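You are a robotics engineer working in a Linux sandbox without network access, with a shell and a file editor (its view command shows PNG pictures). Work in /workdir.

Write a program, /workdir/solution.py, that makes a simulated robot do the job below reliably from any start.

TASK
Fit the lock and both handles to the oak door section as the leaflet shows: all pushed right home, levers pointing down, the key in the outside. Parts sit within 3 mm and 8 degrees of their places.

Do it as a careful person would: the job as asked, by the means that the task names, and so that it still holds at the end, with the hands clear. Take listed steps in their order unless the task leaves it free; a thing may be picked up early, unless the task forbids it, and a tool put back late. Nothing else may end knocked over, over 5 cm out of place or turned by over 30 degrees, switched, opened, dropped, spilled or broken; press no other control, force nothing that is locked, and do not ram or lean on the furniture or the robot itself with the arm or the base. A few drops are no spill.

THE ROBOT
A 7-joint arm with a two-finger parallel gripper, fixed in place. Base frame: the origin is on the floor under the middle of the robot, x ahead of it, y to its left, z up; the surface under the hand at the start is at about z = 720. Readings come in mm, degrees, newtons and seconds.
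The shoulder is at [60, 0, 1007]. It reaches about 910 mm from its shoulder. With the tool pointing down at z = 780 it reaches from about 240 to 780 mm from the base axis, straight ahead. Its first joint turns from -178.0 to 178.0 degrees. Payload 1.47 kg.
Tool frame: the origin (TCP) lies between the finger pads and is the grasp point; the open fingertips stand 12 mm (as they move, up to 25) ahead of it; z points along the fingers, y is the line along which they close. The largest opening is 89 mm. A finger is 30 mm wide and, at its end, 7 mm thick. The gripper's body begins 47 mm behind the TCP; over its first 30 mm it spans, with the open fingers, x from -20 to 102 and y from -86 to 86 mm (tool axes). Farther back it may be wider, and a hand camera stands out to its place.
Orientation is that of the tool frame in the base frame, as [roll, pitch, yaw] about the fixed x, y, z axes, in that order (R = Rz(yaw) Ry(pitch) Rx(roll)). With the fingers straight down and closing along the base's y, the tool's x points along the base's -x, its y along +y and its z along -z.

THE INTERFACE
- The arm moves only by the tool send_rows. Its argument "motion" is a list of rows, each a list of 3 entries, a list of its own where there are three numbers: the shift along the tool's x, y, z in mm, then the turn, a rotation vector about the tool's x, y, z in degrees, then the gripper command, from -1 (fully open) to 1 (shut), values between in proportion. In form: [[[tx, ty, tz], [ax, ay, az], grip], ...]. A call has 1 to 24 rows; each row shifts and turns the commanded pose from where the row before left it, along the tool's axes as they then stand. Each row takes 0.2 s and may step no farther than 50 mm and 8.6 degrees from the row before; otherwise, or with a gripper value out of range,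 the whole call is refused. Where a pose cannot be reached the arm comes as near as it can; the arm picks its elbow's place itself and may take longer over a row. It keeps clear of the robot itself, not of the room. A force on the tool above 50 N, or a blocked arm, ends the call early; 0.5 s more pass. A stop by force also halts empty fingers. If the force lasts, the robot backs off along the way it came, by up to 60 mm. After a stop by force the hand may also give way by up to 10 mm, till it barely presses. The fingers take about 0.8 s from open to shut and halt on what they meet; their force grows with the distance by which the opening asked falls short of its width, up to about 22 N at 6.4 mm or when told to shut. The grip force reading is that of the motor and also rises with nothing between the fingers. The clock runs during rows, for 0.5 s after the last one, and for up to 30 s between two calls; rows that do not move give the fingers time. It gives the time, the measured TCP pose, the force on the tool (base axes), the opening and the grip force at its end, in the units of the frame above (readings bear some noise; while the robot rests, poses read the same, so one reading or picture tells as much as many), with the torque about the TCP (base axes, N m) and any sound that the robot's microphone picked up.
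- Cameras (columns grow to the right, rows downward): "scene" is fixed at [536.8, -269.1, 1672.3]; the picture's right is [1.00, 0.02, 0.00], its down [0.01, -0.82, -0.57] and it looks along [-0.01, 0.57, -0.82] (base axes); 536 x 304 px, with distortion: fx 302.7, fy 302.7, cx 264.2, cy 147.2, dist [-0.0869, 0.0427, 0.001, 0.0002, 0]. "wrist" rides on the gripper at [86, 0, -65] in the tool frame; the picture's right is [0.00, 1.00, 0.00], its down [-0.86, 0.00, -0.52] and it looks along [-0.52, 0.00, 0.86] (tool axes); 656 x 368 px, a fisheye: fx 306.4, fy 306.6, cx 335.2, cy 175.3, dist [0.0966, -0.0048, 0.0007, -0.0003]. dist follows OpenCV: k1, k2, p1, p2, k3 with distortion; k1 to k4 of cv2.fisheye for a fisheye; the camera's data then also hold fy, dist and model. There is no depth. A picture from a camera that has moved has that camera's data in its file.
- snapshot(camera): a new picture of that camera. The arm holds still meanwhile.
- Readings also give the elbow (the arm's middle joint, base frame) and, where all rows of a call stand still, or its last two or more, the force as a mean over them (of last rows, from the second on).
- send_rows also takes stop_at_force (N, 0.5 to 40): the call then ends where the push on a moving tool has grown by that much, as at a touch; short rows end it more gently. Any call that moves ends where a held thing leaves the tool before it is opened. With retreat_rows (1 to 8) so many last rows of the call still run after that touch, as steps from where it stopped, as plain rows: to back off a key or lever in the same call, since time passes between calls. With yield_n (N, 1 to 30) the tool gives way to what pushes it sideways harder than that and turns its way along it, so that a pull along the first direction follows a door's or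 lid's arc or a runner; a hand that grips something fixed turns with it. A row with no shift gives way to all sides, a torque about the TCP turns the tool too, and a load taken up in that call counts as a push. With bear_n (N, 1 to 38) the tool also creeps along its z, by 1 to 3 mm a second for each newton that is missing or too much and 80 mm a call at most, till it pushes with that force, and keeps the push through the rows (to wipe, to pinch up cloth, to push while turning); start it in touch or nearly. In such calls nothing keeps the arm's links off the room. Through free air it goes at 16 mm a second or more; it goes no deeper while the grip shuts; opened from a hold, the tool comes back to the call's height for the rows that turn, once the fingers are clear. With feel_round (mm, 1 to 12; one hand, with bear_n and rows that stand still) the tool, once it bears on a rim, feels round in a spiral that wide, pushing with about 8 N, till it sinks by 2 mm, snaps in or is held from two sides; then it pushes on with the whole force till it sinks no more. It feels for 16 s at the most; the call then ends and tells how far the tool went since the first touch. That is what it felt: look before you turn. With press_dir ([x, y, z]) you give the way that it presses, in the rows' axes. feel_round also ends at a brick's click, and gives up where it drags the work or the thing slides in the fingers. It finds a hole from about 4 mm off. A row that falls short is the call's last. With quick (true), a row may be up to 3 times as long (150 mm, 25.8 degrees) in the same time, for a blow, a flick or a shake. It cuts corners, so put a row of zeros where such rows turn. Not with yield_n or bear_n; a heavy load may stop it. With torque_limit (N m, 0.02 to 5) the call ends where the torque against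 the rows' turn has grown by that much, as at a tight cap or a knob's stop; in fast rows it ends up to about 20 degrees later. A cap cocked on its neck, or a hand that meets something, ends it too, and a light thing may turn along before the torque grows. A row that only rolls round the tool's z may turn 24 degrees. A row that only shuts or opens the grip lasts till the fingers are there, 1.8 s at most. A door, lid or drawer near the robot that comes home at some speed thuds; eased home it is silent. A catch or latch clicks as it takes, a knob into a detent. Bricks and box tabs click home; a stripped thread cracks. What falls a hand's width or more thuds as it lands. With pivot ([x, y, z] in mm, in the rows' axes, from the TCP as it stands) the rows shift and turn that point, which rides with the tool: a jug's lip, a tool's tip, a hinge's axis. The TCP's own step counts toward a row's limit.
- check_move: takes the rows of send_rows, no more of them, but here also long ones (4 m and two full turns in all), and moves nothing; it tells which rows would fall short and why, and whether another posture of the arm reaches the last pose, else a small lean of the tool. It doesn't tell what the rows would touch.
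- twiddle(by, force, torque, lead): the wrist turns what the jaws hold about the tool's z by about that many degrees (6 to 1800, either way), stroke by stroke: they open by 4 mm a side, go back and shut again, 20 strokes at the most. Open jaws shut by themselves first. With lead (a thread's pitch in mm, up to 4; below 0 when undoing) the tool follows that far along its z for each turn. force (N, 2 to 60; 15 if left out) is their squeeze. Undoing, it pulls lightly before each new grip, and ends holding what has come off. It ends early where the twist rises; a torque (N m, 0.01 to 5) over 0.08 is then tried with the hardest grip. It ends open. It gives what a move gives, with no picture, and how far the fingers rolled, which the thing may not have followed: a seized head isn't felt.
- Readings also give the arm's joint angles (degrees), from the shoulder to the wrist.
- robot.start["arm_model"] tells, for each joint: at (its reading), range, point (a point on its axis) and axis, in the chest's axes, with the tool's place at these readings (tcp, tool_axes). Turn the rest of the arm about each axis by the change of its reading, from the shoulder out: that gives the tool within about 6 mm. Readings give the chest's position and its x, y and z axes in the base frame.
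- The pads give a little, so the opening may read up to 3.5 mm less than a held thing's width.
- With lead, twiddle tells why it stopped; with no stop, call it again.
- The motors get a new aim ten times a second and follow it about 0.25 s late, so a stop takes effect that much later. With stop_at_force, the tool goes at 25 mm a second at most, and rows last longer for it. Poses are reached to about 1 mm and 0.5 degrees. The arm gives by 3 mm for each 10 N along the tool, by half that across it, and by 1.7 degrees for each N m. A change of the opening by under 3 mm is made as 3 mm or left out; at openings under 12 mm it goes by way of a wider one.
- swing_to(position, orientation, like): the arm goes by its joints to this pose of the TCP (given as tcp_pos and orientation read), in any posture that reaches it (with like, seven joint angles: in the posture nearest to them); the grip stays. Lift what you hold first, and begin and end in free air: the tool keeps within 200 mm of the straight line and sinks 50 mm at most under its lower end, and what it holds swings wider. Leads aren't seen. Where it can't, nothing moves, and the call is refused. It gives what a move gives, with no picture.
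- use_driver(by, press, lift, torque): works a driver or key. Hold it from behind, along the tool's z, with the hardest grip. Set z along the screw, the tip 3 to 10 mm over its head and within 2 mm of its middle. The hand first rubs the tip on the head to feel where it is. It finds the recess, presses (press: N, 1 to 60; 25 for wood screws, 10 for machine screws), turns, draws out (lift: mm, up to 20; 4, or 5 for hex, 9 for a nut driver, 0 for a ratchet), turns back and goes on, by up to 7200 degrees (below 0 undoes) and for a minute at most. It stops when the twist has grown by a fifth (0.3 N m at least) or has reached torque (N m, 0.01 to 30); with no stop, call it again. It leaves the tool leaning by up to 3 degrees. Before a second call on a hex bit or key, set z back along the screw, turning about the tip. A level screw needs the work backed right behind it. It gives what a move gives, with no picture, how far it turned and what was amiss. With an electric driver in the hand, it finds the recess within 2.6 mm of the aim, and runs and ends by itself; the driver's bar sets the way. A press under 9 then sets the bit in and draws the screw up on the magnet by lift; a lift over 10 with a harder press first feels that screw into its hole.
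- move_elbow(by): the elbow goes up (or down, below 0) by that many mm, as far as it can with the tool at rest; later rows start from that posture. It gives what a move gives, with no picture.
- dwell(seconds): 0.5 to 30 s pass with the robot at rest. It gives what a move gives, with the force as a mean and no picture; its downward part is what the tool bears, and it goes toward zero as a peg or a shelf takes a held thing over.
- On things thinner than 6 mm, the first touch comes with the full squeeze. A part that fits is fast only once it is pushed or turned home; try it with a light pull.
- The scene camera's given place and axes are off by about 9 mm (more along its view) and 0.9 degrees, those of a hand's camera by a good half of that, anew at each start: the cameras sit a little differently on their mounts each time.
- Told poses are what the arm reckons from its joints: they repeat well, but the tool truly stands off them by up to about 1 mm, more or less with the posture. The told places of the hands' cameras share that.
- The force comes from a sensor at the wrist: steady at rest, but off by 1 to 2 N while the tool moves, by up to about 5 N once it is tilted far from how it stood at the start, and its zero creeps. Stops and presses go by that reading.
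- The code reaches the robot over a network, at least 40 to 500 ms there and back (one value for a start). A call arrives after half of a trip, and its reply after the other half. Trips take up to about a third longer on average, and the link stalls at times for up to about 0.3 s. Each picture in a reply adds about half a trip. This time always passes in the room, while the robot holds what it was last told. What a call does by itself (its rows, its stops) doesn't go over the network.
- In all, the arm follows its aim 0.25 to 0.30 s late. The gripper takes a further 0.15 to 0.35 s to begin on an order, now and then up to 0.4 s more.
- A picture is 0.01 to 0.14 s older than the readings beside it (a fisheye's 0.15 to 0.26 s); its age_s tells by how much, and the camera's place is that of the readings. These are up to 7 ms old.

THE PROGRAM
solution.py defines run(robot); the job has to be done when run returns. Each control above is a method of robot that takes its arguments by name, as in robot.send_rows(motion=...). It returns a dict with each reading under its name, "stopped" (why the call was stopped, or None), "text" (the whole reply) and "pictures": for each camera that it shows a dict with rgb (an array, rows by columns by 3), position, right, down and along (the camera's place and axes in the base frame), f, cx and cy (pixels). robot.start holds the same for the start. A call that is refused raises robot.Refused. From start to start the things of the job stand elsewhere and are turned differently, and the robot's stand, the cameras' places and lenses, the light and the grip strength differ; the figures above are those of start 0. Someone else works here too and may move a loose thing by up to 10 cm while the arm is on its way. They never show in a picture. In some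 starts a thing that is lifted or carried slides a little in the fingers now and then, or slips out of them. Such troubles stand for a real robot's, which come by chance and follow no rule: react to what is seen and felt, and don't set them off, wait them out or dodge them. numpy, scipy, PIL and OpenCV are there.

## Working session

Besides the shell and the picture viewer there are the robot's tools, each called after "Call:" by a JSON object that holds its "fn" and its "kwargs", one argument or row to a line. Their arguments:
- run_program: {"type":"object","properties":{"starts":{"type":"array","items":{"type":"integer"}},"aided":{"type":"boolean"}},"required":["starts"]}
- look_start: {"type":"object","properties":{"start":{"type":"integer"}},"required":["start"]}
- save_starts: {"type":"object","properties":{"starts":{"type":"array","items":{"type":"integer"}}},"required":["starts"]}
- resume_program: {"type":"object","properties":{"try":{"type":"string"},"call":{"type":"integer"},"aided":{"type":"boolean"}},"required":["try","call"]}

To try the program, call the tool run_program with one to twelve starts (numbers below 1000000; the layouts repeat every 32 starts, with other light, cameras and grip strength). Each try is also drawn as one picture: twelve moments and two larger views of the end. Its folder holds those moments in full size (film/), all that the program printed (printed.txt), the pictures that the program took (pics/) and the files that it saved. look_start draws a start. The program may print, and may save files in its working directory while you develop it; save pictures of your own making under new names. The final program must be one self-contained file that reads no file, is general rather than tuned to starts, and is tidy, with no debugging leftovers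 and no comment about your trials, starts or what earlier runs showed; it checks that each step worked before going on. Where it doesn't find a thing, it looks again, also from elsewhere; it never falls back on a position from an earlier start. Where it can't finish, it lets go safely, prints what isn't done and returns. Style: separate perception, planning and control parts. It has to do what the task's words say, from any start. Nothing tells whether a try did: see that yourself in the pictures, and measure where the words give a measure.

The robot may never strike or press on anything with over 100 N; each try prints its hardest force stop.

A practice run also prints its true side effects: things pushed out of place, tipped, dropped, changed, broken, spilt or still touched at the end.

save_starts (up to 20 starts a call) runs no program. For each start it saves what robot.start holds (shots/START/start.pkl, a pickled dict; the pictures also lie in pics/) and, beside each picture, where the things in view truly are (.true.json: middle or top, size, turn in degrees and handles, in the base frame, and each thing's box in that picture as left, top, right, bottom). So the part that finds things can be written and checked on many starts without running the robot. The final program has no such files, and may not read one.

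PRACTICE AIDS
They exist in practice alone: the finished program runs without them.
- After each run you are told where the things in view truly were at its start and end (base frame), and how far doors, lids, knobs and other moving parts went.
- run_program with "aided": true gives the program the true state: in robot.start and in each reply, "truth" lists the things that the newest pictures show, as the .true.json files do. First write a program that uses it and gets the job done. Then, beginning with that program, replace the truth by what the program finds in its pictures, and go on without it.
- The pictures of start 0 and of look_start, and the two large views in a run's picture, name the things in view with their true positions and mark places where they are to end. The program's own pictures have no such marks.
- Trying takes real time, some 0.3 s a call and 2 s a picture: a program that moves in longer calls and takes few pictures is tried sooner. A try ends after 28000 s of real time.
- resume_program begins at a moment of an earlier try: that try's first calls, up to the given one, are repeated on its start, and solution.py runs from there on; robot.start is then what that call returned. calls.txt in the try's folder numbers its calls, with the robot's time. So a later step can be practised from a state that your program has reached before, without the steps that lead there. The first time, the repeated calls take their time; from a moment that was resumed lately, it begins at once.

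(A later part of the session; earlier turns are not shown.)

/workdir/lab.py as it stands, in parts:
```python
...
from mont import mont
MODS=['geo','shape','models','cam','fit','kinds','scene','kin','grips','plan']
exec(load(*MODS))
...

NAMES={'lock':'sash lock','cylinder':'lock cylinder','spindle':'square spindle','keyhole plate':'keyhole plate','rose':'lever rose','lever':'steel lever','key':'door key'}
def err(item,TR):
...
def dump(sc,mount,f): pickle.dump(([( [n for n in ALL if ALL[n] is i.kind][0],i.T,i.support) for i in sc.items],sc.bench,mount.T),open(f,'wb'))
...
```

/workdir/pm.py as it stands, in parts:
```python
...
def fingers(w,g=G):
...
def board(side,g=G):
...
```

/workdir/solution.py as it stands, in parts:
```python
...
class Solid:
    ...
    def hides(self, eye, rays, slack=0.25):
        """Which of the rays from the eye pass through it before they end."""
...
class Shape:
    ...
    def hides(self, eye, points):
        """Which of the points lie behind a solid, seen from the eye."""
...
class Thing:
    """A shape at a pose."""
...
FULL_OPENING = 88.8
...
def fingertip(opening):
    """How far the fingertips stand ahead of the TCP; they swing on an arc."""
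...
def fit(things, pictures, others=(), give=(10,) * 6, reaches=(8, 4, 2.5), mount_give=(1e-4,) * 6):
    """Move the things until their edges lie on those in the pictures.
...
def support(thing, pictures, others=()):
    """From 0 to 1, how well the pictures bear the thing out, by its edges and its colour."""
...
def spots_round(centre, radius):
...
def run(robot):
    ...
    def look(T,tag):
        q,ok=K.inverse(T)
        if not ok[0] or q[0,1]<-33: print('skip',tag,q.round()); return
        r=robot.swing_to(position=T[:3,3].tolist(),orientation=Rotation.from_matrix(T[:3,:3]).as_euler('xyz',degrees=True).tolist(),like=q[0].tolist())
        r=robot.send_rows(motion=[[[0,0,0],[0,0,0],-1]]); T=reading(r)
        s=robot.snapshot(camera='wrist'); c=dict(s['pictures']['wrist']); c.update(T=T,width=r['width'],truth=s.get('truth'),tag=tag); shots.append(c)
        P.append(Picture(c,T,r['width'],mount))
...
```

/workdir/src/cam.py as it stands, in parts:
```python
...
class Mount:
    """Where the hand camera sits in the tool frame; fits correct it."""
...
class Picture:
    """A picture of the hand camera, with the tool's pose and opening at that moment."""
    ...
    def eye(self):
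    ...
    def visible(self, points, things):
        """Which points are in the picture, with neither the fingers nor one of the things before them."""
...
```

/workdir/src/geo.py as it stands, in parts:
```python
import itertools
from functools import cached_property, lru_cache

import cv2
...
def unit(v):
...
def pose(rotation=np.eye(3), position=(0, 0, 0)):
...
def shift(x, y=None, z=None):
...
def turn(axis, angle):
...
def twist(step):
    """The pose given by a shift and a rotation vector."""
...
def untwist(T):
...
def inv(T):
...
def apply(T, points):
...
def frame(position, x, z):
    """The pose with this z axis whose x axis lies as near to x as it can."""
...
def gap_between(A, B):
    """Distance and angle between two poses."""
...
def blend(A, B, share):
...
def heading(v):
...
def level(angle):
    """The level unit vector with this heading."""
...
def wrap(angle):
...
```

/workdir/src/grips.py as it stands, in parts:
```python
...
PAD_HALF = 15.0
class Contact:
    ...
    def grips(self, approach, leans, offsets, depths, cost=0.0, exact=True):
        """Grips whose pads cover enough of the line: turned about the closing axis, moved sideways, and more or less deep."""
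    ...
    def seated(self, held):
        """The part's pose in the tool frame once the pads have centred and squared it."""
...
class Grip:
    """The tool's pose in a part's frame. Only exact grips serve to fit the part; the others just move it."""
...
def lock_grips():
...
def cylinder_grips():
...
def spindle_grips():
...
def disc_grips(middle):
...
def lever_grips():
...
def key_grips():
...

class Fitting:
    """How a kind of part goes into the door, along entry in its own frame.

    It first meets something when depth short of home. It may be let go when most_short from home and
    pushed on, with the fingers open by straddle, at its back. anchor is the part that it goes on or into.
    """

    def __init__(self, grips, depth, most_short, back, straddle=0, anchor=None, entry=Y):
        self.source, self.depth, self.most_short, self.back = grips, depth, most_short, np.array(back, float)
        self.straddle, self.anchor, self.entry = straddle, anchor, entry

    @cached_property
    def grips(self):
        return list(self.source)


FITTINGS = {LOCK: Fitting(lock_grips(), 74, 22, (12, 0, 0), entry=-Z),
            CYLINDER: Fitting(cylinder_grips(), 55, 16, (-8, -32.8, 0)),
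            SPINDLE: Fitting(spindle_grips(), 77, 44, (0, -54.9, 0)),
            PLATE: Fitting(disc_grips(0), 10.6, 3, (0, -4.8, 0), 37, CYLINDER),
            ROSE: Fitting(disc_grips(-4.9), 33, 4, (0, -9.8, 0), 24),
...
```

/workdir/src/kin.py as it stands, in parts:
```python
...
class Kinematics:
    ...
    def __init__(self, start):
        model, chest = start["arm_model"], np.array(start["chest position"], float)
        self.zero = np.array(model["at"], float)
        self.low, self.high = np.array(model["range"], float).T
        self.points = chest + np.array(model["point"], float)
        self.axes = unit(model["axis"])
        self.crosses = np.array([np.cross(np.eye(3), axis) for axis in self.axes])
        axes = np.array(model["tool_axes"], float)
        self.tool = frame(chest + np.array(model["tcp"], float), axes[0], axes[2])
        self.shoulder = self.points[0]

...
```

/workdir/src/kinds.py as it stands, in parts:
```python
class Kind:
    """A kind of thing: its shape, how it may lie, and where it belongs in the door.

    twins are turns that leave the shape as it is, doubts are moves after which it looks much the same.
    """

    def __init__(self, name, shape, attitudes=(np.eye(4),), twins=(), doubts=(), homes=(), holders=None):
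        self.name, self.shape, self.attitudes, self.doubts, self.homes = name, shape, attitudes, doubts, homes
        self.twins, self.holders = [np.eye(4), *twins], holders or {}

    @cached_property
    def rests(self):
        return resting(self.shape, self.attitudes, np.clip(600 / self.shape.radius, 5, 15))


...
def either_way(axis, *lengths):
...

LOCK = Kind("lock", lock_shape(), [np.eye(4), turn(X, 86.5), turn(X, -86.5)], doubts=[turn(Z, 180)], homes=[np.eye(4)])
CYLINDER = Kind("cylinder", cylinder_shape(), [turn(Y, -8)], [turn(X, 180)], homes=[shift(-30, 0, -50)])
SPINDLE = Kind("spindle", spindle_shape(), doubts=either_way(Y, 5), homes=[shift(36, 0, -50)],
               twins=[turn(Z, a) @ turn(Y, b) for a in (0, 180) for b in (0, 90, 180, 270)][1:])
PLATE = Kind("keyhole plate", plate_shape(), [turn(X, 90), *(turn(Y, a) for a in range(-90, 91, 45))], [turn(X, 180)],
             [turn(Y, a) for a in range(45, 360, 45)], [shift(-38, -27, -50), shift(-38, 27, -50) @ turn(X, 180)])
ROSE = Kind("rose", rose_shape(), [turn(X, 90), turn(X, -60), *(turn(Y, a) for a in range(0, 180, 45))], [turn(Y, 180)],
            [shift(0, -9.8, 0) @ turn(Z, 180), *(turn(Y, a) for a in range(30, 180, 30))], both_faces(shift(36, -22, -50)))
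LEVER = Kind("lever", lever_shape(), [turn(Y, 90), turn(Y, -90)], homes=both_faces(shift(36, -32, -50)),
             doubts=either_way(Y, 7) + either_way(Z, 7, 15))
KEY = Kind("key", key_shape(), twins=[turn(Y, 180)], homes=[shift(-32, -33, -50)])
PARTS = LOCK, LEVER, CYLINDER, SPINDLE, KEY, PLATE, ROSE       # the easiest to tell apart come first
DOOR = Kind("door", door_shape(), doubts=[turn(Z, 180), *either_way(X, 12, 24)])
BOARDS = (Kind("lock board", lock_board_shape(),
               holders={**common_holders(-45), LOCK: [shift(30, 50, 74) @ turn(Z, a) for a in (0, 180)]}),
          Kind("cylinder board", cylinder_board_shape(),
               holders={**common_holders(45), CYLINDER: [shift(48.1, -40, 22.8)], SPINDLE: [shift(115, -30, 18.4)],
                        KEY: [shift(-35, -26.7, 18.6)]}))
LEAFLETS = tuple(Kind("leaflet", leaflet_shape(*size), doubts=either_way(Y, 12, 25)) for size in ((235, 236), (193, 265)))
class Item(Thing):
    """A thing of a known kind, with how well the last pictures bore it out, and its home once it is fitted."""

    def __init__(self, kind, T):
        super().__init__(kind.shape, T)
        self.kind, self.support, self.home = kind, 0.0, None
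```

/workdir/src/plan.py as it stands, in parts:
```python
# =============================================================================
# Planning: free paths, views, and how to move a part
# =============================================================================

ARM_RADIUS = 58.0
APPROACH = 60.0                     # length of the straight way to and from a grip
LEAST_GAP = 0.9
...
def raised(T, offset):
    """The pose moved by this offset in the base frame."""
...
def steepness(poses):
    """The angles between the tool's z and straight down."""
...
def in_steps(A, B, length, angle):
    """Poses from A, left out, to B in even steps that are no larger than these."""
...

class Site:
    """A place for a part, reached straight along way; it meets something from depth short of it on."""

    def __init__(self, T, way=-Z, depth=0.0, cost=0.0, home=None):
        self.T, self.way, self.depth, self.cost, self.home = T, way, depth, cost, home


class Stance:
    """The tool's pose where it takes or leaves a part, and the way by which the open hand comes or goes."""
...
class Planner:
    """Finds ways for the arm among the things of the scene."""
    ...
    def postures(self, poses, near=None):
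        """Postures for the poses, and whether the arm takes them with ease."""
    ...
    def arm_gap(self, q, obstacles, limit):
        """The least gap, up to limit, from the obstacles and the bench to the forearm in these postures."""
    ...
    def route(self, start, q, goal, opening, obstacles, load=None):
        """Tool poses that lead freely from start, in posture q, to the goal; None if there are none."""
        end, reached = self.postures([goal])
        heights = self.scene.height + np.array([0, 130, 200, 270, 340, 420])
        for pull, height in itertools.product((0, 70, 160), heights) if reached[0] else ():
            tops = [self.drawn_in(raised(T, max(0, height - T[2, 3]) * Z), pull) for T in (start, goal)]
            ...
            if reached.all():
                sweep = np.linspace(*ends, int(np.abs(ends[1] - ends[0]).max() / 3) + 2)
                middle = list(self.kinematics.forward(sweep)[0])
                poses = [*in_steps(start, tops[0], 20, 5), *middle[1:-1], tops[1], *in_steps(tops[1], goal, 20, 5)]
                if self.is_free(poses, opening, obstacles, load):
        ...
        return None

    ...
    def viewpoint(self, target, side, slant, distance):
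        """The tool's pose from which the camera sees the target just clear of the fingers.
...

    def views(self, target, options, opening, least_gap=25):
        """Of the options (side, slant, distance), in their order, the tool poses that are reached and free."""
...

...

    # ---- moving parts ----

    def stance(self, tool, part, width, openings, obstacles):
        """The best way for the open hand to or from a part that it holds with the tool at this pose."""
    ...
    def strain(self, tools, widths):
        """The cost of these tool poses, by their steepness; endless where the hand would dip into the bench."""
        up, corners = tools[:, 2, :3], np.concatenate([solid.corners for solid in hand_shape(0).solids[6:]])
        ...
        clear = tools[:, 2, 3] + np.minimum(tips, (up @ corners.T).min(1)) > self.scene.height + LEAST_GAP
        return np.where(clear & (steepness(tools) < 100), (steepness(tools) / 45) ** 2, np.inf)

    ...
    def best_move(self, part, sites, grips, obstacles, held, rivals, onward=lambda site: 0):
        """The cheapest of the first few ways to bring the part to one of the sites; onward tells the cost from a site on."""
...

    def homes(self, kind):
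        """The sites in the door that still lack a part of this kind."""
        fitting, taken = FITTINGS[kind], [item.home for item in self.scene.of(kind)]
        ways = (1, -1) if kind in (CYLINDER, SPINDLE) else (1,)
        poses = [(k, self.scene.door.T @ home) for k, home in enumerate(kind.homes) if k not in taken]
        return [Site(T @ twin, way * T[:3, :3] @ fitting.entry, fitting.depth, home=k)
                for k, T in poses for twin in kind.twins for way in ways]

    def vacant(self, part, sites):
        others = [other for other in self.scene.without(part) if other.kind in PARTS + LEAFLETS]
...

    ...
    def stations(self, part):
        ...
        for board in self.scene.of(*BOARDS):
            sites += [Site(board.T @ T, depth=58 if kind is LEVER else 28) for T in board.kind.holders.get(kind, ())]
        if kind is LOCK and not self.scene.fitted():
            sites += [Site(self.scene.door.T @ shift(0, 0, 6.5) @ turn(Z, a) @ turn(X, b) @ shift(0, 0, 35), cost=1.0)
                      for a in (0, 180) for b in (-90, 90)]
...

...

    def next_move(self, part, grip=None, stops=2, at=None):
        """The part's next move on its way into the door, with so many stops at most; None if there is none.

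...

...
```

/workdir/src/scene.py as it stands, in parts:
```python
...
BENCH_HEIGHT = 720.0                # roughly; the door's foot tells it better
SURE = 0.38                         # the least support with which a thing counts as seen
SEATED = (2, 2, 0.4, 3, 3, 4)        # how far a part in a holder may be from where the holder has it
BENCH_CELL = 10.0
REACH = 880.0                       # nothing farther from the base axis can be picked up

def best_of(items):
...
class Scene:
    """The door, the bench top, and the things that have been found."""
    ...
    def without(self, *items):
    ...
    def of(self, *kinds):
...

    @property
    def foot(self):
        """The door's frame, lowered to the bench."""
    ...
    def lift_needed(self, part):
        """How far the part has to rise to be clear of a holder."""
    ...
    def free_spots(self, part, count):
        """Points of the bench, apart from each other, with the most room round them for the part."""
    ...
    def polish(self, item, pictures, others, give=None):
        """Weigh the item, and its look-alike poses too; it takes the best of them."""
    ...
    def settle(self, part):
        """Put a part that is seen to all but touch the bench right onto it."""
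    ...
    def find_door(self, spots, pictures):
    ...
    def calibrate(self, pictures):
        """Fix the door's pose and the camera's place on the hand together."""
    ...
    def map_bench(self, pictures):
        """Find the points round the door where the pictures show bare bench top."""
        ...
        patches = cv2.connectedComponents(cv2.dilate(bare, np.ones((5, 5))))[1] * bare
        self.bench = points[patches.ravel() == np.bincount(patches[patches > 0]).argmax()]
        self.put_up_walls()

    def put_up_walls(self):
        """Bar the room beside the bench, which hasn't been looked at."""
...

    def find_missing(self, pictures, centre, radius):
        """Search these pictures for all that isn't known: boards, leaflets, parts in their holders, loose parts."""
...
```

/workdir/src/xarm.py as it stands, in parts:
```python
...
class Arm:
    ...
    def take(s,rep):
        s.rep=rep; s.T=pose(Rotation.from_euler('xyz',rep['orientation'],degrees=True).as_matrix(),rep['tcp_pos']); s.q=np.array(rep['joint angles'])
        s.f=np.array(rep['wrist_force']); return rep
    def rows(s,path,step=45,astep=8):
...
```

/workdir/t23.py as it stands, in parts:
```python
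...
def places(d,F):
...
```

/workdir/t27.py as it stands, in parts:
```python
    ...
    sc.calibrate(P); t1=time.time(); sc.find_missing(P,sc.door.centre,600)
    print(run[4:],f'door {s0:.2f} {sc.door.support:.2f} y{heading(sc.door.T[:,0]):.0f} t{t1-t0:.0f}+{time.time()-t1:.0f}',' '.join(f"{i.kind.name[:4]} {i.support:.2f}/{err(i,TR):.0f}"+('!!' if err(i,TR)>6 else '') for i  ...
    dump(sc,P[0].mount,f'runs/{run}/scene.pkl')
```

```bash
cd /workdir && cat > src/arm.py <<'EOF'
# =============================================================================
# Control: the arm, the hand and the hand camera
# =============================================================================

MOST_ROWS = 24


class Setback(Exception):
    """A step went wrong in a way that calls for a new look and a new plan."""


def told_pose(reply):
    return pose(Rotation.from_euler("xyz", reply["orientation"], degrees=True).as_matrix(), reply["tcp_pos"])


class Arm:
    """Moves the tool and keeps track of it; the readings' noise is smoothed while it goes as told."""

    def __init__(self, robot):
        self.robot, self.opening = robot, FULL_OPENING
        self.note(robot.start)
        view = robot.start["pictures"]["wrist"]
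        self.mount = Mount(inv(self.tool) @ frame(view["position"], view["right"], view["along"]))

    def note(self, reply, aim=None):
        self.tool, self.q = told_pose(reply), np.array(reply["joint angles"], float)
        self.width, self.force = max(0.0, reply["width"]), np.array(reply["wrist_force"], float)
        if aim is not None and np.all(np.less(gap_between(aim, self.tool), (1.0, 0.4))):
            self.tool = blend(aim, self.tool, 0.3)

    def send(self, poses, **options):
        """One call through these poses; whether it ran to its end."""
        steps = [untwist(inv(A) @ B).tolist() for A, B in zip([self.tool, *poses], poses)]
        reply = self.robot.send_rows(motion=[[step[:3], step[3:], 1 - 2 * self.opening / FULL_OPENING] for step in steps], **options)
        self.note(reply, None if reply["stopped"] else poses[-1])
        return not reply["stopped"]

    def follow(self, poses, **options):
        """Lead the tool through the poses and let it come to rest; whether it got there."""
        poses = [T for A, B in zip([self.tool, *poses], [*poses, poses[-1]]) for T in in_steps(A, B, 44, 7.5)]
        while poses:
            poses[:1] = in_steps(self.tool, poses[0], 48, 8.3)
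            batch, poses = poses[:MOST_ROWS], poses[MOST_ROWS:]
            if not self.send(batch, **options) or gap_between(self.tool, batch[-1])[0] > 20:
                return False
        return True

    def slide(self, goal, step, force=None):
        """Go straight to the goal in steps of this length, or until the push grows by force."""
        return self.follow(in_steps(self.tool, goal, step, 3), **({"stop_at_force": force} if force else {}))

    def open_to(self, opening):
        if abs(opening - self.opening) > 0.5:
            self.opening = min(opening, FULL_OPENING)
            self.send([self.tool])
            self.send([self.tool])

    def picture(self):
        return Picture(self.robot.snapshot(camera="wrist")["pictures"]["wrist"], self.tool, self.width, self.mount)
EOF
cat > src/job.py <<'EOF'
# =============================================================================
# Control: the job
# =============================================================================

HOME_TOLERANCE = 1.2
TOUCH = 4.0                         # N
FEELS = [(0, 0, 0), (0, 0, 0), (0, 0.7, 0), (0, -0.7, 0), (0.7, 0, 0), (-0.7, 0, 0), (0, 0, 2), (0, 0, -2),
         (0, 1.4, 0), (0, -1.4, 0), (1.0, 1.0, 0), (-1.0, -1.0, 0), (1.0, -1.0, 0), (-1.0, 1.0, 0)]     # sideways, upwards, roll


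class Load:
    """A part between the pads, and its pose in the tool frame."""

    def __init__(self, part, grip, tool):
        self.part, self.contact, self.exact = part, grip.contact, grip.exact
        self.held = grip.contact.seated(inv(tool) @ part.T)

    @property
    def grip(self):
        return Grip(self.contact, inv(self.held), 0.0, self.exact)


class Job:
    """Finds the parts, and fits them one by one."""

    def __init__(self, robot):
        self.arm, self.scene, self.load = Arm(robot), Scene(), None
        self.planner = Planner(Kinematics(robot.start), self.arm.mount, self.scene)

    # ---- going and looking ----

    def travel(self, goal):
        """Go to the goal by a free way; whether there is one."""
        load = self.load and (self.load.part.shape, self.load.held)
        obstacles = self.planner.obstacles(self.load and self.load.part)
        poses = self.planner.route(self.arm.tool, self.arm.q, goal, self.arm.width, obstacles, load)
        if poses is not None and not self.arm.follow(poses):
            raise Setback("the arm was stopped on its way")
        self.feel_load()
        return poses is not None

    def go_to(self, goal):
        if not self.travel(goal):
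            raise Setback("there is no free way")

    def look_from(self, poses):
        return [self.arm.picture() for T in poses if self.travel(T)]

    def survey(self):
        """Find the door, set the camera's place by it, and find all else."""
        pictures = []
        for views, spots in self.planner.door_searches():
            pictures += self.look_from(views)
            if self.scene.find_door(spots, pictures):
                break
        else:
            raise Setback("the door section is not to be seen")
        pictures += self.look_from(self.planner.bench_views(0))
        self.scene.calibrate(pictures)
        self.scene.find_missing(pictures, self.scene.door.centre, BENCH_RADIUS)
        self.scene.calibrate(pictures + self.look_from(self.planner.door_views((-1, 1))))

    def search(self, round_number):
        """Look over the whole bench again, each round from other places."""
        pictures = self.look_from(self.planner.bench_views(round_number))
        self.scene.review(pictures, self.scene.door.centre, BENCH_RADIUS)
        self.scene.map_bench(pictures)
        self.scene.find_missing(pictures, self.scene.door.centre, BENCH_RADIUS)

    def examine(self, thing, count):
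        """Look closely at this thing and its neighbours, and more widely for any that are gone."""
        centre = thing.centre
        pictures = self.look_from(self.planner.views_round(thing, count))
        if self.scene.review(pictures, centre, 130):
            pictures += self.look_from(self.planner.wide_views(centre))
            self.scene.review(pictures, centre, 250)
            self.scene.find_missing(pictures, centre, 200)
            raise Setback("something is not where it was")

    # ---- holding ----

    def feel_load(self):
        if self.load and abs(self.arm.width - self.load.contact.width) > 3.5:
            self.lose_load()

    def lose_load(self):
        part, self.load = self.load.part, None
        self.scene.items.remove(part)
        raise Setback(f"the {part.kind.name} slipped from the fingers")

    def watch_load(self):
        """Take a picture, and see in it how the load sits in the fingers."""
        self.feel_load()
        picture, part = self.arm.picture(), self.load.part
        part.T = picture.tool @ self.load.held
        self.scene.follow_held(part, self.load.contact, picture)
        self.load.held = inv(picture.tool) @ part.T
        return picture

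    def pick(self, part, move):
        take, grip = move.take, move.grip
        self.arm.open_to(take.opening)
        self.go_to(raised(take.tool, APPROACH * take.away))
        try:
            for gap, step in ((20, 4), (0, 1.0)):
                if not self.scene.confirm(part, self.arm.picture()):
                    raise Setback(f"the {part.kind.name} is not where it was")
                goal = raised(part.T @ grip.tool, gap * take.away)
                if not self.arm.slide(goal, step, TOUCH) and gap_between(self.arm.tool, goal)[0] > 2.5:
                    raise Setback(f"the hand met something on its way to the {part.kind.name}")
            self.scene.confirm(part, self.arm.picture())
            load = Load(part, grip, self.arm.tool)
            self.arm.open_to(0)
            if abs(self.arm.width - grip.width) > 2.5:
                raise Setback(f"the fingers did not close right on the {part.kind.name}")
            if not self.arm.slide(raised(self.arm.tool, self.scene.lift_needed(part) * Z), 4, 14):
                raise Setback(f"the {part.kind.name} does not come up")
        except Setback:
            self.let_go(take)
            raise
        self.load = load
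        self.watch_load()

    def let_go(self, stance):
        self.load = None
        self.arm.open_to(stance.opening)
        self.arm.slide(raised(self.arm.tool, 12 * stance.away), 3)
        self.arm.slide(raised(self.arm.tool, (APPROACH - 12) * stance.away), 12)

    def set_down(self):
        """Lower the load onto a free spot of the bench, however it comes to lie."""
        part = self.load.part
        for T in self.planner.over_free_spots(part, self.load.held):
            if self.travel(T):
                self.arm.slide(raised(T, -2 * APPROACH * Z), 1.5, TOUCH)
                part.T = self.arm.tool @ self.load.held
                return self.let_go(Stance(self.arm.tool, Z, self.arm.width + 12, 0))

    # ---- putting in ----

    def aim(self, site):
        """Look at the load and the site; where the load has to go, by the arm's own reckoning."""
        picture = self.watch_load()
        told = picture.tool
        return told @ inv(self.scene.register(picture, site.base)) @ self.scene.target(self.load.part, site, picture)

    def lead(self, target, site, short, step, force=TOUCH):
        """Lead the load to this far short of the target; how far short it comes to be."""
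        self.arm.slide(raised(target, -short * site.way) @ inv(self.load.held), step, force)
        return (target - self.arm.tool @ self.load.held)[:3, 3] @ site.way

    def put(self, move):
        """Bring the load to its site, feeling round for the way in where it meets a rim."""
        site, part = move.site, self.load.part
        self.go_to(raised(site.T, -(site.depth + 28) * site.way) @ inv(self.load.held))
        short = self.lead(self.aim(site), site, site.depth + 4, 4)
        end = move.leave.short if site.home is not None else -1.5
        for feel in FEELS if site.depth else FEELS[:1]:
            target = nudged(self.aim(site), site.way, *feel)
            self.lead(target, site, short, 1.0)
            for goal, step in ((max(end, short - 9), 0.6), (end, 1.2)):
                if (short := self.lead(target, site, goal, step)) > goal + 1:
                    break
            if short < max(end, 0) + 2.5:
                break
            short = self.lead(target, site, short + 3, 1.5, None)
        else:
            self.lead(target, site, site.depth + 28, 3, None)
            raise Setback(f"the {part.kind.name} does not go in")
        self.feel_load()
        self.scene.place(part, site, max(short, 0))
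        self.let_go(move.leave)

    def push(self, part, way, force):
        """Push a part that is in the door towards its home, with the fingers."""
        opening, above, start, end = self.planner.pushing(part, way)
        self.arm.open_to(opening)
        self.go_to(above)
        picture = self.arm.picture()
        bias = picture.tool.copy() @ inv(self.scene.register(picture, self.scene.door))
        if self.arm.slide(bias @ start, 4, TOUCH):
            self.arm.slide(bias @ end, 1.0, force)
            part.T = self.scene.home_of(part)
            self.arm.slide(bias @ raised(end, -10 * way), 5)
        self.arm.slide(raised(self.arm.tool, APPROACH * Z), 15)

    def make_good(self, sides):
        """Look at the door from these sides, and push home whatever stands out; whether all is home."""
        for force in (12, 25, 38, None):
            proud = self.scene.inspect(self.look_from(self.planner.door_views(sides)))
            for part, way in proud if force else ():
                self.push(part, way, force)
            if not proud:
                return True
        return False

    def advance(self, part):
        """Move the part once: into the door, or to where it can be taken better."""
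        self.examine(part, 3)
        move = self.planner.next_move(part)
        if move is None:
            raise Setback(f"there is no way to take the {part.kind.name}")
        if move.site.base in self.scene.of(*BOARDS):
            self.examine(Thing(part.shape, move.site.T), 2)
        self.pick(part, move)
        move = self.planner.carry_on(part, self.load.grip, move)
        if move is None:
            raise Setback(f"the {part.kind.name} sits badly in the fingers")
        self.put(move)
        if part.home is not None:
            self.push(part, move.site.way, 10)
            self.make_good(self.scene.sides_of(move.site.way))

    def fit_all(self, kinds):
        """Fit all parts of these kinds; whether that worked."""
        setbacks, searches = Counter(), itertools.count(1)
        for _ in range(8 * sum(len(kind.homes) for kind in kinds)):
            loose = [part for part in self.scene.of(*kinds) if part.home is None]
            if not loose and not any(map(self.scene.lacks, kinds)):
                return True
            part = min(loose, key=lambda part: (setbacks[part], kinds.index(part.kind)), default=None)
            try:
                self.advance(part) if part else self.search(next(searches))
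            except Setback as setback:
                print(f"Trying again: {setback}.")
                setbacks[part] += 1
                if self.load:
                    self.set_down()
        return False

    def run(self):
        self.survey()
        for kinds in STEPS:
            if not self.fit_all(kinds):
                break
        else:
            self.make_good((-1, 1))


def run(robot):
    Job(robot).run()
EOF
python3 - <<'EOF'
s=open('src/geo.py').read()
s=s.replace("import itertools\n","import itertools\nfrom collections import Counter\n")
open('src/geo.py','w').write(s)

s=open('src/scene.py').read()
s=s.replace('''REACH = 880.0 ''','''BENCH_RADIUS = 600.0                # the parts lie this near the door
SLIPS = [(0, 0, 0), (0, 4, 0), (0, 9, 0), (4, 0, 0), (-4, 0, 0), (0, 0, 9), (0, 0, -9)]     # along, across, round
REACH = 880.0 ''')
s=s.replace('''        self.bench = points[patches.ravel() == np.bincount(patches[patches > 0]).argmax()]
''','''        self.bench = np.unique(np.r_[self.bench, points[patches.ravel() == np.bincount(patches[patches > 0]).argmax()]], axis=0)
''')
s+='''
    def shows(self, item, pictures):
        """In how many of the pictures most of the item is in view."""
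        points, count = apply(item.T, item.shape.points), 0
        for picture in pictures:
            front = points[~item.hides(picture.eye, points)]
            near = np.linalg.norm(item.centre - picture.eye) < 550
            count += near and picture.visible(front, self.without(item)).mean() > (0.6 if item.kind in PARTS else 0.4)
        return count

    def review(self, pictures, centre, radius):
        """Fit the loose things near the centre to new pictures; forget those that are gone, and return them."""
        gone = []
        for item in self.of(*BOARDS, *LEAFLETS) + self.of(*PARTS):
            if item.home is None and item.distance(centre[None], radius) < radius and self.shows(item, pictures) >= min(2, len(pictures)):
                others = self.without(item)
                if self.polish(item, pictures, others, (4, 4, 1.5, 0.3, 0.3, 2) if item.kind not in PARTS else (4, 4, 3, 6, 6, 6)).support < GONE:
                    gone.append(item)
                    self.items.remove(item)
                elif item.kind in PARTS:
                    self.settle(item)
        return gone

    def confirm(self, part, picture):
        """Fit a part that is about to be taken to a close picture; whether it is still there."""
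        seen = Item(part.kind, part.T)
        fit([seen], [picture], self.without(part), (0.8, 0.8, 0.6, 0.7, 0.7, 1), (8, 4, 2.5))
        part.support = support(seen, [picture], self.without(part))
        if part.support > GONE:
            part.T = seen.T
        return part.support > GONE

    def follow_held(self, part, contact, picture):
        """Fit a part to the picture, given that the pads hold it and that it may have slid between them."""
        line = part.T[:3, :3] @ contact.line
        about = frame(apply(part.T, contact.point), line, np.cross(line, picture.tool[:3, 1]))
        others, roll = self.without(part), 0.3 if contact.flat else 4

        def fitted(slip, give, reaches):
            item = Item(part.kind, about @ twist((slip[0], 0, slip[1], 0, slip[2], 0)) @ inv(about) @ part.T)
            fit([item], [picture], others, give, reaches, about)
            item.support = support(item, [picture], others)
            return item

        steady = fitted(SLIPS[0], (0.5, 0.3, 0.5, roll / 3, 1, 0.3), (6, 3, 2))
        slid = best_of(fitted(slip, (3, 0.3, 3, roll, 6, 0.3), (12, 6, 3, 2)) for slip in SLIPS)
        best = slid if slid.support > steady.support + 0.05 else steady
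        part.T, part.support = best.T, best.support

    def register(self, picture, base):
        """Correct the picture's tool pose by the door or a board in it, and return that pose."""
        if base is not None:
            items = [base, *self.fitted()] if base is self.door else [base]
            body = [Thing(item.shape, item.T) for item in items]
            give = (0.8, 0.8, 0.8, 0.12, 0.12, 0.12) if base is self.door else (1.5, 1.5, 0.8, 0.15, 0.15, 0.4)
            fit(body, [picture], self.without(*items), give, (6, 3, 2), shift(picture.tool[:3, 3]))
            picture.move_to(base.T @ inv(body[0].T) @ picture.tool)
        return picture.tool

    def home_of(self, part):
        return self.door.T @ part.kind.homes[part.home]

    def target(self, part, site, picture):
        """The part's pose at the site, moved along with what it goes on or into, as the picture shows that."""
        for anchor in self.of(part.kind.anchor) if site.home is not None else ():
            end = anchor.shape.outline[:, 1].max() * -np.sign(site.way @ anchor.T[:3, 1]) * Y
            fit([anchor], [picture], self.without(anchor), (0.3, 0.3, 0.3, 0.2, 0.5, 0.2), (4, 2), anchor.T @ shift(end))
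            offset = apply(anchor.T, end) - apply(self.home_of(anchor), end)
            return shift(offset - (part.kind is not KEY) * (offset @ site.way) * site.way) @ site.T
        return site.T

    def place(self, part, site, short):
        part.home = site.home
        part.T = shift(-short * site.way) @ (site.T if site.home is None else self.home_of(part))

    def sides_of(self, way):
        """The door's sides, -1 outside and 1 inside, that show a part which went in this way."""
        return (1,) if way @ self.door.T[:3, 1] < -0.5 else (-1,)

    def inspect(self, pictures):
        """Fit the parts in the door to these pictures; those that are not home, each with the way to push it."""
        for picture in pictures:
            self.register(picture, self.door)
        proud = []
        for part in self.fitted():
            others, home = self.without(part), self.home_of(part)
            axis = home[:3, :3] @ part.kind.entry
            if self.shows(part, pictures):
                rivals = [Item(part.kind, shift(length * axis) @ part.T) for length in (0, -3, 3, -7, 7, -12, 12, -20)]
                for rival in rivals:
                    fit([rival], pictures, others, 0.5 + np.r_[2.5 * np.abs(part.kind.entry), 1, 1, 1], (6, 3, 2), rival.T)
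                    rival.support = support(rival, pictures, others) + 0.03 * (rival is rivals[0])
                part.T, part.support = best_of(rivals).T, best_of(rivals).support
                short = (home - part.T)[:3, 3] @ axis
                if short > HOME_TOLERANCE or (part.kind.through and short < -HOME_TOLERANCE):
                    proud.append((part, np.sign(short) * axis))
        return proud
'''
s=s.replace('''SEATED = (''','''GONE = 0.25                         # with less, a thing is no longer there
HOME_TOLERANCE = 1.2
SEATED = (''')
open('src/scene.py','w').write(s)
s=open('src/job.py').read()
s=s.replace("HOME_TOLERANCE = 1.2\n","")
open('src/job.py','w').write(s)

s=open('src/cam.py').read()
s=s.replace('''    @property
    def camera(self):''','''    def move_to(self, tool):
        self.tool = self.fingers.T = tool

    @property
    def camera(self):''')
open('src/cam.py','w').write(s)

s=open('src/kinds.py').read()
s=s.replace('''    twins are turns that leave the shape as it is, doubts are moves after which it looks much the same.
    """

    def __init__(self, name, shape, attitudes=(np.eye(4),), twins=(), doubts=(), homes=(), holders=None):
        self.name, self.shape, self.attitudes, self.doubts, self.homes = name, shape, attitudes, doubts, homes
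        self.twins, self.holders = [np.eye(4), *twins], holders or {}
''','''    twins are turns that leave the shape as it is, doubts are moves after which it looks much the same.
    A part goes in along entry, in its own frame, on or into its anchor; a through part may go either way.
    """

    def __init__(self, name, shape, attitudes=(np.eye(4),), twins=(), doubts=(), homes=(), holders=None,
                 entry=Y, anchor=None, through=False):
        self.name, self.shape, self.attitudes, self.doubts, self.homes = name, shape, attitudes, doubts, homes
        self.twins, self.holders = [np.eye(4), *twins], holders or {}
        self.entry, self.anchor, self.through = entry, anchor, through
''')
s=s.replace("doubts=[turn(Z, 180)], homes=[np.eye(4)])","doubts=[turn(Z, 180)], homes=[np.eye(4)], entry=-Z)")
s=s.replace("homes=[shift(-30, 0, -50)])","homes=[shift(-30, 0, -50)], through=True)")
s=s.replace("homes=[shift(36, 0, -50)],","homes=[shift(36, 0, -50)], through=True,")
s=s.replace("shift(-38, 27, -50) @ turn(X, 180)])","shift(-38, 27, -50) @ turn(X, 180)],\n             anchor=CYLINDER)")
s=s.replace("either_way(Z, 7, 15))","either_way(Z, 7, 15), anchor=SPINDLE)")
s=s.replace("homes=[shift(-32, -33, -50)])","homes=[shift(-32, -33, -50)], anchor=CYLINDER)")
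open('src/kinds.py','w').write(s)

s=open('src/grips.py').read()
a=s.index('class Fitting:')
s=s[:a]+'''class Fitting:
    """How a kind of part is put into the door.

    It first meets something when depth short of home. It may be let go when most_short from home and
    pushed on, with the fingers open by straddle, at its back.
    """

    def __init__(self, grips, depth, most_short, back, straddle=0):
        self.grips, self.depth, self.most_short, self.back, self.straddle = list(grips), depth, most_short, np.array(back, float), straddle


FITTINGS = {LOCK: Fitting(lock_grips(), 74, 22, (12, 0, 0)),
            CYLINDER: Fitting(cylinder_grips(), 55, 16, (-8, -32.8, 0)),
            SPINDLE: Fitting(spindle_grips(), 77, 44, (0, -54.9, 0)),
            PLATE: Fitting(disc_grips(0), 10.6, 3, (0, -4.8, 0), 37),
            ROSE: Fitting(disc_grips(-4.9), 33, 4, (0, -9.8, 0), 24),
            LEVER: Fitting(lever_grips(), 23, 3, (0, -58.3, 0)),
            KEY: Fitting(key_grips(), 25.4, 2, (0, -26.9, 0))}
STEPS = (LOCK,), (CYLINDER, SPINDLE), (PLATE, ROSE), (LEVER,), (KEY,)      # the leaflet's order
'''
open('src/grips.py','w').write(s)

s=open('src/plan.py').read()
s=s.replace('''class Site:
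    """A place for a part, reached straight along way; it meets something from depth short of it on."""

    def __init__(self, T, way=-Z, depth=0.0, cost=0.0, home=None):
        self.T, self.way, self.depth, self.cost, self.home = T, way, depth, cost, home
''','''def nudged(T, way, sideways, upwards, roll):
    """The pose moved across the way, and rolled about it."""
    about = frame(T[:3, 3], Z if abs(way[2]) < 0.7 else T[:3, 1], way)
    return about @ twist((upwards, sideways, 0, 0, 0, roll)) @ inv(about) @ T


class Site:
    """A place for a part on a base, if any, reached straight along way; it meets something from depth short of it on."""

    def __init__(self, local, base=None, way=-Z, depth=0.0, cost=0.0, home=None):
        self.local, self.base, self.way, self.depth, self.cost, self.home = local, base, way, depth, cost, home

    @property
    def T(self):
        return self.local if self.base is None else self.base.T @ self.local
''')
a=s.index('    def homes('); b=s.index('    def vacant(')
s=s[:a]+'''    def homes(self, kind):
        """The sites in the door that still lack a part of this kind."""
        door, taken = self.scene.door, [item.home for item in self.scene.of(kind)]
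        return [Site(home @ twin, door, sign * (door.T @ home)[:3, :3] @ kind.entry, FITTINGS[kind].depth, home=k)
                for k, home in enumerate(kind.homes) if k not in taken
                for twin in kind.twins for sign in (1, -1)[:1 + kind.through]]

'''+s[b:]
s=s.replace("Site(board.T @ T, depth=","Site(T, board, depth=")
s=s.replace("Site(self.scene.door.T @ shift(0, 0, 6.5) @ turn(Z, a) @ turn(X, b) @ shift(0, 0, 35), cost=1.0)","Site(shift(0, 0, 6.5) @ turn(Z, a) @ turn(X, b) @ shift(0, 0, 35), self.scene.door, cost=1.0)")
s=s.replace('''        return np.where(clear & (steepness(tools) < 100), (steepness(tools) / 45) ** 2, np.inf)''','''        wrist = tools[:, 2, 3] - WRIST_LENGTH * up[:, 2] - self.scene.height
        return np.where(clear & (steepness(tools) < 100), (steepness(tools) / 45) ** 2 + (130 - wrist).clip(0) / 20, np.inf)''')
s=s.replace('''by their steepness; endless''','''by their steepness and a low wrist; endless''')
s=s.replace("int(np.abs(ends[1] - ends[0]).max() / 3) + 2","int(np.abs(ends[1] - ends[0]).max() / 4) + 2").replace("tops[0], 20, 5)","tops[0], 25, 6)").replace("goal, 20, 5)","goal, 25, 6)")
s=s.replace('''        heights = self.scene.height + np.array([0, 130, 200, 270, 340, 420])
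''','''        heights = self.scene.height + np.array([0, 130, 200, 270, 340, 420])[int(gap_between(start, goal)[0] > 100):]
''')
a=s.index('    def views(self'); b=s.index('    # ---- moving parts')
s=s[:a]+'''    def views(self, target, options, least_gap=25):
        """Of the options (side, slant, distance), in their order, the tool poses that are reached and free."""
        poses, obstacles = [self.viewpoint(target, *option) for option in options], self.obstacles()
        for T, q, reached in zip(poses, *self.postures(poses)):
            if reached and self.arm_gap(q, obstacles, self.gap(T, FULL_OPENING, obstacles, least_gap)) >= least_gap:
                yield T

    def one_view_each(self, wishes):
        """For each (target, side, slant, distance) the view asked for, or one much like it."""
        changes = sorted(itertools.product((0, -20, 20), (0, -9, 9, -18, 18)), key=lambda change: np.abs(change) @ (1, 2.1))
        for target, side, slant, distance in wishes:
            yield from itertools.islice(self.views(target, [(side + a, slant + b, distance + 1.5 * abs(b)) for a, b in changes]), 1)

    def door_searches(self):
        """Rounds of views from high over the bench, each with the spots at which the door may stand."""
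        base = self.kinematics.shoulder * (1, 1, 0) + BENCH_HEIGHT * Z
        spots = spots_round(base, 700)
        for sides in ((55, 25, -5), (-35, 10, 40, 80), (110, -65)):
            yield self.one_view_each((base + 500 * level(side), side, 2, 500) for side in sides), spots[cdist(spots, [base])[:, 0] > 300]

    def bench_views(self, round_number):
        """A near and a far row of views along the bench; they differ from round to round."""
        ahead, stagger = heading(self.scene.foot[:3, 0]), (0, 50, -50)[round_number % 3]
        rows = [(-70, y, 14) for y in (-340, -120, 120, 340)] + [(150, y, -14) for y in (340, 120, -120, -340)]
        return self.one_view_each((apply(self.scene.foot, (x - abs(stagger), y + stagger, 0)), ahead - stagger / 2, slant, 405)
                                  for x, y, slant in rows)

    def door_views(self, sides):
        """Two close views of each of these sides of the door."""
        ahead = heading(self.scene.door.T[:3, 0])
        return self.one_view_each((apply(self.scene.door.T, (x, 30 * side, -50)), ahead + side * swing, slant, distance)
                                  for side in sides for x, swing, slant, distance in ((-10, 115, 32, 235), (10, 62, 50, 215)))

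    def wide_views(self, centre):
        ahead = heading(centre - self.kinematics.shoulder)
        return self.one_view_each((centre, ahead + swing, slant, 390) for swing, slant in ((-70, 18), (0, -10), (70, 18)))

    def views_round(self, item, count):
        """Tool poses for close looks at the item from different sides."""
        options = itertools.product(range(0, 360, 30), (-25, -5, 15, 35), (200, 270))
        points, others = apply(item.T, item.shape.points), self.scene.without(item)
        poses = list(self.views(item.centre, list(options), 35))
        eyes = np.array([apply(T, self.mount.T[:3, 3]) for T in poses]).reshape(-1, 3)
        shown = np.array([1 - np.any([other.hides(eye, points) for other in others], 0).mean() for eye in eyes])
        worth, chosen = 3 * shown - np.linalg.norm(eyes - item.centre, axis=1) / 200 - steepness(np.array(poses)) / 100, []
        for _ in range(min(count, len(poses))):
            spread = cdist(unit(eyes - item.centre), unit(eyes[chosen] - item.centre)).min(1, initial=0.9)
            chosen.append(np.argmax(worth + 2 * spread))
        return sorted((poses[k] for k in chosen), key=lambda T: wrap(heading(T[:, 0]) - heading(item.centre)))

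'''+s[b:]
s+='''
    def carry_on(self, part, grip, move):
        """The move as planned, with the grip as it has turned out; failing that, a new one."""
        obstacles = self.obstacles(part)
        return self.best_move(part, [move.site], [grip], obstacles, True, 1) or self.next_move(part, grip)

    def over_free_spots(self, part, held):
        """Poses of the tool, pointing down, that hold the part a little over free spots of the bench."""
        for spot, swing in itertools.product(self.scene.free_spots(part, 3), (0, 60, -60)):
            T = frame(spot, level(heading(spot) + swing), -Z)
            outline = apply(T @ held, part.shape.outline)
            yield raised(T, spot - np.r_[outline[:, :2].mean(0), outline[:, 2].min() - APPROACH])

    def pushing(self, part, way):
        """The opening, and the tool's poses over, before and at the end of a push that brings the part home."""
        fitting, home = FITTINGS[part.kind], self.scene.home_of(part)
        back = apply(home, fitting.back * (1, np.sign(way @ home[:3, 1]) if part.kind.through else 1, 1))
        tip, short = fingertip(fitting.straddle), (home - part.T)[:3, 3] @ way
        if part.kind is LOCK:
            end = frame(back + tip * Z, home[:3, 0] + home[:3, 1], -Z)
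        else:
            end = frame(back - PAD_HALF * way + (tip - 5) * Z, -way, -Z)
        start = raised(end, -(max(short, 0) + 8) * way)
        return fitting.straddle, raised(start, 40 * Z), start, raised(end, (0 if part.kind.through or part.kind is KEY else 4) * way)
'''
open('src/plan.py','w').write(s)
s=open('src/kin.py').read()
s=s.replace("247 * T","WRIST_LENGTH * T").replace('''# =============================================================================


class Kinematics''','''# =============================================================================

WRIST_LENGTH = 247.0                # from the wrist's centre to the TCP


class Kinematics''')
open('src/kin.py','w').write(s)
EOF
cat > src/debug.py <<'EOF'


# ---------------- development harness ----------------
import pickle, time, base64, traceback, zlib
np.set_printoptions(suppress=True, linewidth=200, precision=1)
class G: calls=0; truth=[]; shots=[]; job=None; t0=0; log=None; clock=0; text=''
def L(*a):
    print(f'[{G.calls}]',*a,file=G.log,flush=True)
class Counting:
    def __init__(s,r): s.r=r; s.start=r.start; s.Refused=r.Refused
    def __getattr__(s,n):
        f=getattr(s.r,n)
        def g(**k):
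            rep=f(**k); G.calls+=1; G.clock=rep.get('clock',G.clock)
            if n=='snapshot':
                G.truth=rep.get('truth') or []; G.view={a:b for a,b in rep['pictures']['wrist'].items() if a!='rgb'}
            else:
                G.text=rep['text']; ex=[l for l in G.text.split('\n') if any(w in l for w in('sound','hear','click','thud'))]
                if rep['stopped'] or ex: L('   stop:',str(rep['stopped'])[:70],'F',np.array(rep['wrist_force']),ex)
            return rep
        return g
ALLK=(DOOR,)+BOARDS+LEAFLETS+PARTS
NAMES={'lock':'sash lock','cylinder':'lock cylinder','spindle':'square spindle','keyhole plate':'keyhole plate','rose':'lever rose','lever':'steel lever','key':'door key'}
def terr(item):
    e=[item.centre-x['centre'] for x in G.truth if x['name']==NAMES.get(item.kind.name,item.kind.name)]
    return min(e,key=np.linalg.norm) if e else None
def state(job):
    sc=job.scene
    return dict(items=[(ALLK.index(i.kind),i.T,i.support,i.home) for i in sc.items],mount=job.arm.mount.T,opening=job.arm.opening,calls=G.calls,tool=job.arm.tool)
def wrapm(cls,name,before=None,after=None):
    f=getattr(cls,name)
    def g(*a,**k):
        t=time.process_time(); b=before(*a,**k) if before else None
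        r=f(*a,**k)
        if after: after(r,b,time.process_time()-t,*a,**k)
        return r
    setattr(cls,name,g)
def dl(T): return apply(inv(G.job.scene.foot),T[:3,3]).round()
def desc(m):
    if m is None: return 'NONE'
    f=lambda s:f"{steepness(s.tool):.0f}/{wrap(heading(s.tool[:,0])-heading(s.tool[:3,3]-(60,0,0))):.0f} {s.cost:.1f}" if s else '-'
    return f"{'HOME%d'%m.site.home if m.site.home is not None else 'st'+str(dl(m.site.T))} c{m.cost:.1f} take {f(m.take)} leave {f(m.leave)} sh{m.leave.short:.0f}"
def _pic(r,b,t,arm):
    G.shots.append(dict(G.view,call=G.calls,T=arm.tool,width=arm.width,truth=G.truth,state=state(G.job),held=G.job.load and (G.job.scene.items.index(G.job.load.part),G.job.load.held)))
wrapm(Arm,'picture',None,_pic)
def _adv(job,part):
    G.states[G.calls]=dict(state(job),bench=job.scene.bench); save()
    L(f'== {part.kind.name} at {dl(shift(part.centre))} clock {G.clock:.0f} cpu {time.process_time():.0f} wall {time.time()-G.t0:.0f}')
wrapm(Job,'advance',_adv)
wrapm(Job,'survey',None,lambda r,b,t,job:L('survey',f'door {job.scene.door.T[:3,3]} {job.scene.door.support:.2f}',' '.join(f'{i.kind.name[:4]} {i.support:.2f}' for i in job.scene.items[1:]),f'{t:.0f}s'))
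wrapm(Scene,'review',lambda sc,*a:{i:i.T for i in sc.items},lambda r,b,t,sc,P,*a:L(' review',len(P),' '.join(f"{i.kind.name[:6]} {i.support:.2f} d{np.linalg.norm(apply(T,i.shape.centre)-i.centre):.1f}/{gap_between(T,i.T)[1]:.0f}"+(' GONE' if i in r else '') for i,T in b.items() if T is not i.T),f'{t:.0f}s'))
wrapm(Scene,'find_missing',lambda sc,*a:list(sc.items),lambda r,b,t,sc,*a:L(' found',' '.join(f'{i.kind.name[:6]} {i.support:.2f} {dl(shift(i.centre))}' for i in sc.items if i not in b),f'{t:.0f}s'))
wrapm(Planner,'next_move',None,lambda r,b,t,pl,part,grip=None,stops=2,at=None:at is None and L(' plan',desc(r),f'{t:.0f}s'))
wrapm(Planner,'carry_on',None,lambda r,b,t,*a:L(' carry',desc(r)))
wrapm(Planner,'route',None,lambda r,b,t,*a:(r is None or t>2) and L(' route',r and len(r),f'{t:.0f}s'))
wrapm(Scene,'confirm',lambda sc,p,pic:p.T,lambda r,b,t,sc,p,pic:L(f' confirm {p.support:.2f}',untwist(inv(b)@p.T),'err',terr(p)))
wrapm(Scene,'follow_held',lambda sc,p,c,pic:p.T,lambda r,b,t,sc,p,c,pic:L(f' held {p.support:.2f} w{G.job.arm.width:.1f}',untwist(inv(b)@p.T),'err',terr(p),f'{t:.1f}s'))
wrapm(Scene,'register',lambda sc,pic,base:pic.tool,lambda r,b,t,sc,pic,base:base is not None and G.verbose and L('  reg',(r-b)[:3,3]@sc.door.T[:3,:3]))
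wrapm(Scene,'target',None,lambda r,b,t,sc,p,site,pic:p.kind.anchor and site.home is not None and L('  anchor',(r-site.T)[:3,3]@sc.door.T[:3,:3]))
wrapm(Job,'lead',None,lambda r,b,t,job,T,site,short,*a:abs(r-short)>0.8 and L(f'  lead {short:.1f} -> {r:.1f} F',job.arm.force@job.scene.door.T[:3,:3]))
wrapm(Job,'push',lambda job,p,w,f:L(' push',p.kind.name,f))
wrapm(Job,'pick',None,lambda r,b,t,job,*a:L(' picked F',job.arm.force))
def _insp(r,b,t,sc,P):
    L(' inspect',len(P),' '.join(f"{i.kind.name[:6]}{i.home} {i.support:.2f} {untwist(inv(sc.home_of(i))@i.T)}" for i,T in b.items() if T is not i.T),'PROUD',[p.kind.name for p,w in r],f'{t:.0f}s')
wrapm(Scene,'inspect',lambda sc,*a:{i:i.T for i in sc.fitted()},_insp)
def _init(s,*a):
    Exception.__init__(s,*a); L('SETBACK',*a)
Setback.__init__=_init
def save(): pickle.dump(dict(shots=G.shots,states=G.states,start=G.start),open('dev.pkl','wb'))
def run(robot):
    G.t0=time.time(); G.log=open('log.txt','w'); G.states={}; G.verbose=True; G.shots=[]; G.calls=0
    robot=Counting(robot)
    if RESUME:
        R=pickle.loads(zlib.decompress(base64.b64decode(RESUME))); robot.start=dict(robot.start,**R['start']); G.calls=R['calls']
    G.start={k:robot.start[k] for k in('arm_model','chest position')}; G.start['pictures']={'wrist':{k:v for k,v in robot.start['pictures']['wrist'].items() if k!='rgb'}}
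    if RESUME and 'tcp_pos' not in robot.start: robot.start.update(robot.r.send_rows(motion=[[[0,0,0],[0,0,0],1-2*R['opening']/FULL_OPENING]]),pictures=G.start['pictures']); G.calls+=1
    job=G.job=Job(robot)
    if RESUME:
        sc=job.scene; job.arm.mount.T=R['mount']; job.arm.opening=R['opening']; sc.bench=R['bench']
        for k,T,s,h in R['items']: i=Item(ALLK[k],T); i.support=s; i.home=h; sc.items.append(i)
        sc.door=sc.items[0]; sc.put_up_walls(); job.survey=lambda:None
    if STOP is not None:
        global STEPS
        STEPS=STEPS[:STOP]
    try: job.run()
    except Exception: L(traceback.format_exc()); print(traceback.format_exc()[-600:])
    finally: L(f'END clock {G.clock:.0f} cpu {time.process_time():.0f} wall {time.time()-G.t0:.0f}'); save()
EOF
cat > build.py <<'EOF'
import sys,pickle,base64,zlib
# build.py final | build.py dev [stop=N] [run=DIR call=N]
MODS='geo shape models cam fit kinds scene kin grips plan arm job'.split()
src='\n\n'.join(open(f'src/{m}.py').read().rstrip('\n')+'\n' for m in MODS)
kw=dict(a.split('=') for a in sys.argv[2:])
if sys.argv[1]=='dev':
    res=None
    if 'run' in kw:
        D=pickle.load(open(f"runs/{kw['run']}/dev.pkl",'rb')); R=dict(D['states'][int(kw['call'])],start=D['start'])
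        R['bench']=R['bench'].round(1)
        res=base64.b64encode(zlib.compress(pickle.dumps(R))).decode()
    src+=f"\nRESUME={res!r}\nSTOP={kw.get('stop')}\n"+open('src/debug.py').read()
    if 'extra' in kw: src+=open(kw['extra']).read()
open('solution.py','w').write(src)
EOF
python3 build.py dev && python3 -c "
import time; t=time.time(); import solution; print(time.time()-t)"; sed -i "s/'grips','plan'\]/'grips','plan']/" lab.py; python3 t33.py 020_start0
```

```text
1.4885098934173584
020_start0
   lever st[-11. 236. 123.] c7.2 g1.0 take 38/-112 1.1 leave 52/41 0.0 sh0 [1s] -> HOME0 c0.0 g0.0 take 0/130 0.0 leave 0/-77 0.0 sh0 [1s]
   lever st[-11. 236. 123.] c6.3 g1.0 take 36/-19 0.3 leave 52/41 0.0 sh0 [1s] -> HOME1 c0.0 g0.0 take 0/130 0.0 leave 0/89 0.0 sh0 [1s]
```

Call:
{"fn": "run_program", "kwargs": {
  "starts": [0],
  "aided": true
}}

```text
start 0: the program ran to its end; ended at 322 s after 132 calls; force stops 0; side effects: lockset lock is still touched; picture: runs/021_start0/film.png
truly, at the start (base frame, mm): sash lock middle [322.0, 627.0, 772.0], turned -58.0 degrees; square spindle middle [792.0, 146.0, 747.0], turned -42.0 degrees; lock cylinder middle [750.0, 84.0, 751.0], turned -42.0 degrees; lever rose middle [389.0, 368.0, 745.0], turned -162.0 degrees; keyhole plate middle [364.0, 541.0, 754.0], turned -58.0 degrees; steel lever middle [226.0, 367.0, 730.0], turned 128.0 degrees; lever rose middle [510.0, 235.0, 745.0], turned 64.0 degrees; keyhole plate middle [673.0, 125.0, 754.0], turned -42.0 degrees; steel lever middle [459.0, 165.0, 729.0], turned -4.0 degrees; door key middle [691.0, 36.0, 747.0], turned -42.0 degrees; lock board middle [323.0, 568.0, 752.0], turned -58.0 degrees
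truly, at the end (base frame, mm): sash lock middle [516.0, 305.0, 1147.0], turned -122.0 degrees; square spindle middle [792.0, 146.0, 747.0], turned -42.0 degrees; lock cylinder middle [750.0, 84.0, 751.0], turned -42.0 degrees; keyhole plate middle [364.0, 540.0, 754.0], turned -58.0 degrees; steel lever middle [226.0, 366.0, 730.0], turned 128.0 degrees; lever rose middle [510.0, 235.0, 745.0], turned 64.0 degrees; keyhole plate middle [673.0, 125.0, 754.0], turned -42.0 degrees; steel lever middle [459.0, 165.0, 729.0], turned -4.0 degrees; door key middle [691.0, 36.0, 747.0], turned -42.0 degrees
truly, parts that move: brown sample box lid flap turns from 90 (shut) to 0 (open) degrees: 0 at the start, 0 to 0 on the way, 0 at the end
Trying again: the lock does not go in.
solution.py", line 1887, in g
    if after: after(r,b,time.process_time()-t,*a,**k)
              ~~~~~^^^^^^^^^^^^^^^^^^^^^^^^^^^^^^^^^^
  File "solution.py", line 1896, in _pic
    G.shots.append(dict(G.view,call=G.calls,T=arm.tool,width=arm.width,truth=G.truth,state=state(G.job),held=G.job.load and (G.job.scene.items.index(G.job.load.part),G.job.load.held)))
                                                                                                                             ~~~~~~~~~~~~~~~~~~~~~~~^^^^^^^^^^^^^^^^^
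ValueError: <<run_path>.Item object at 0x7fb6e896f0e0> is not in list
```

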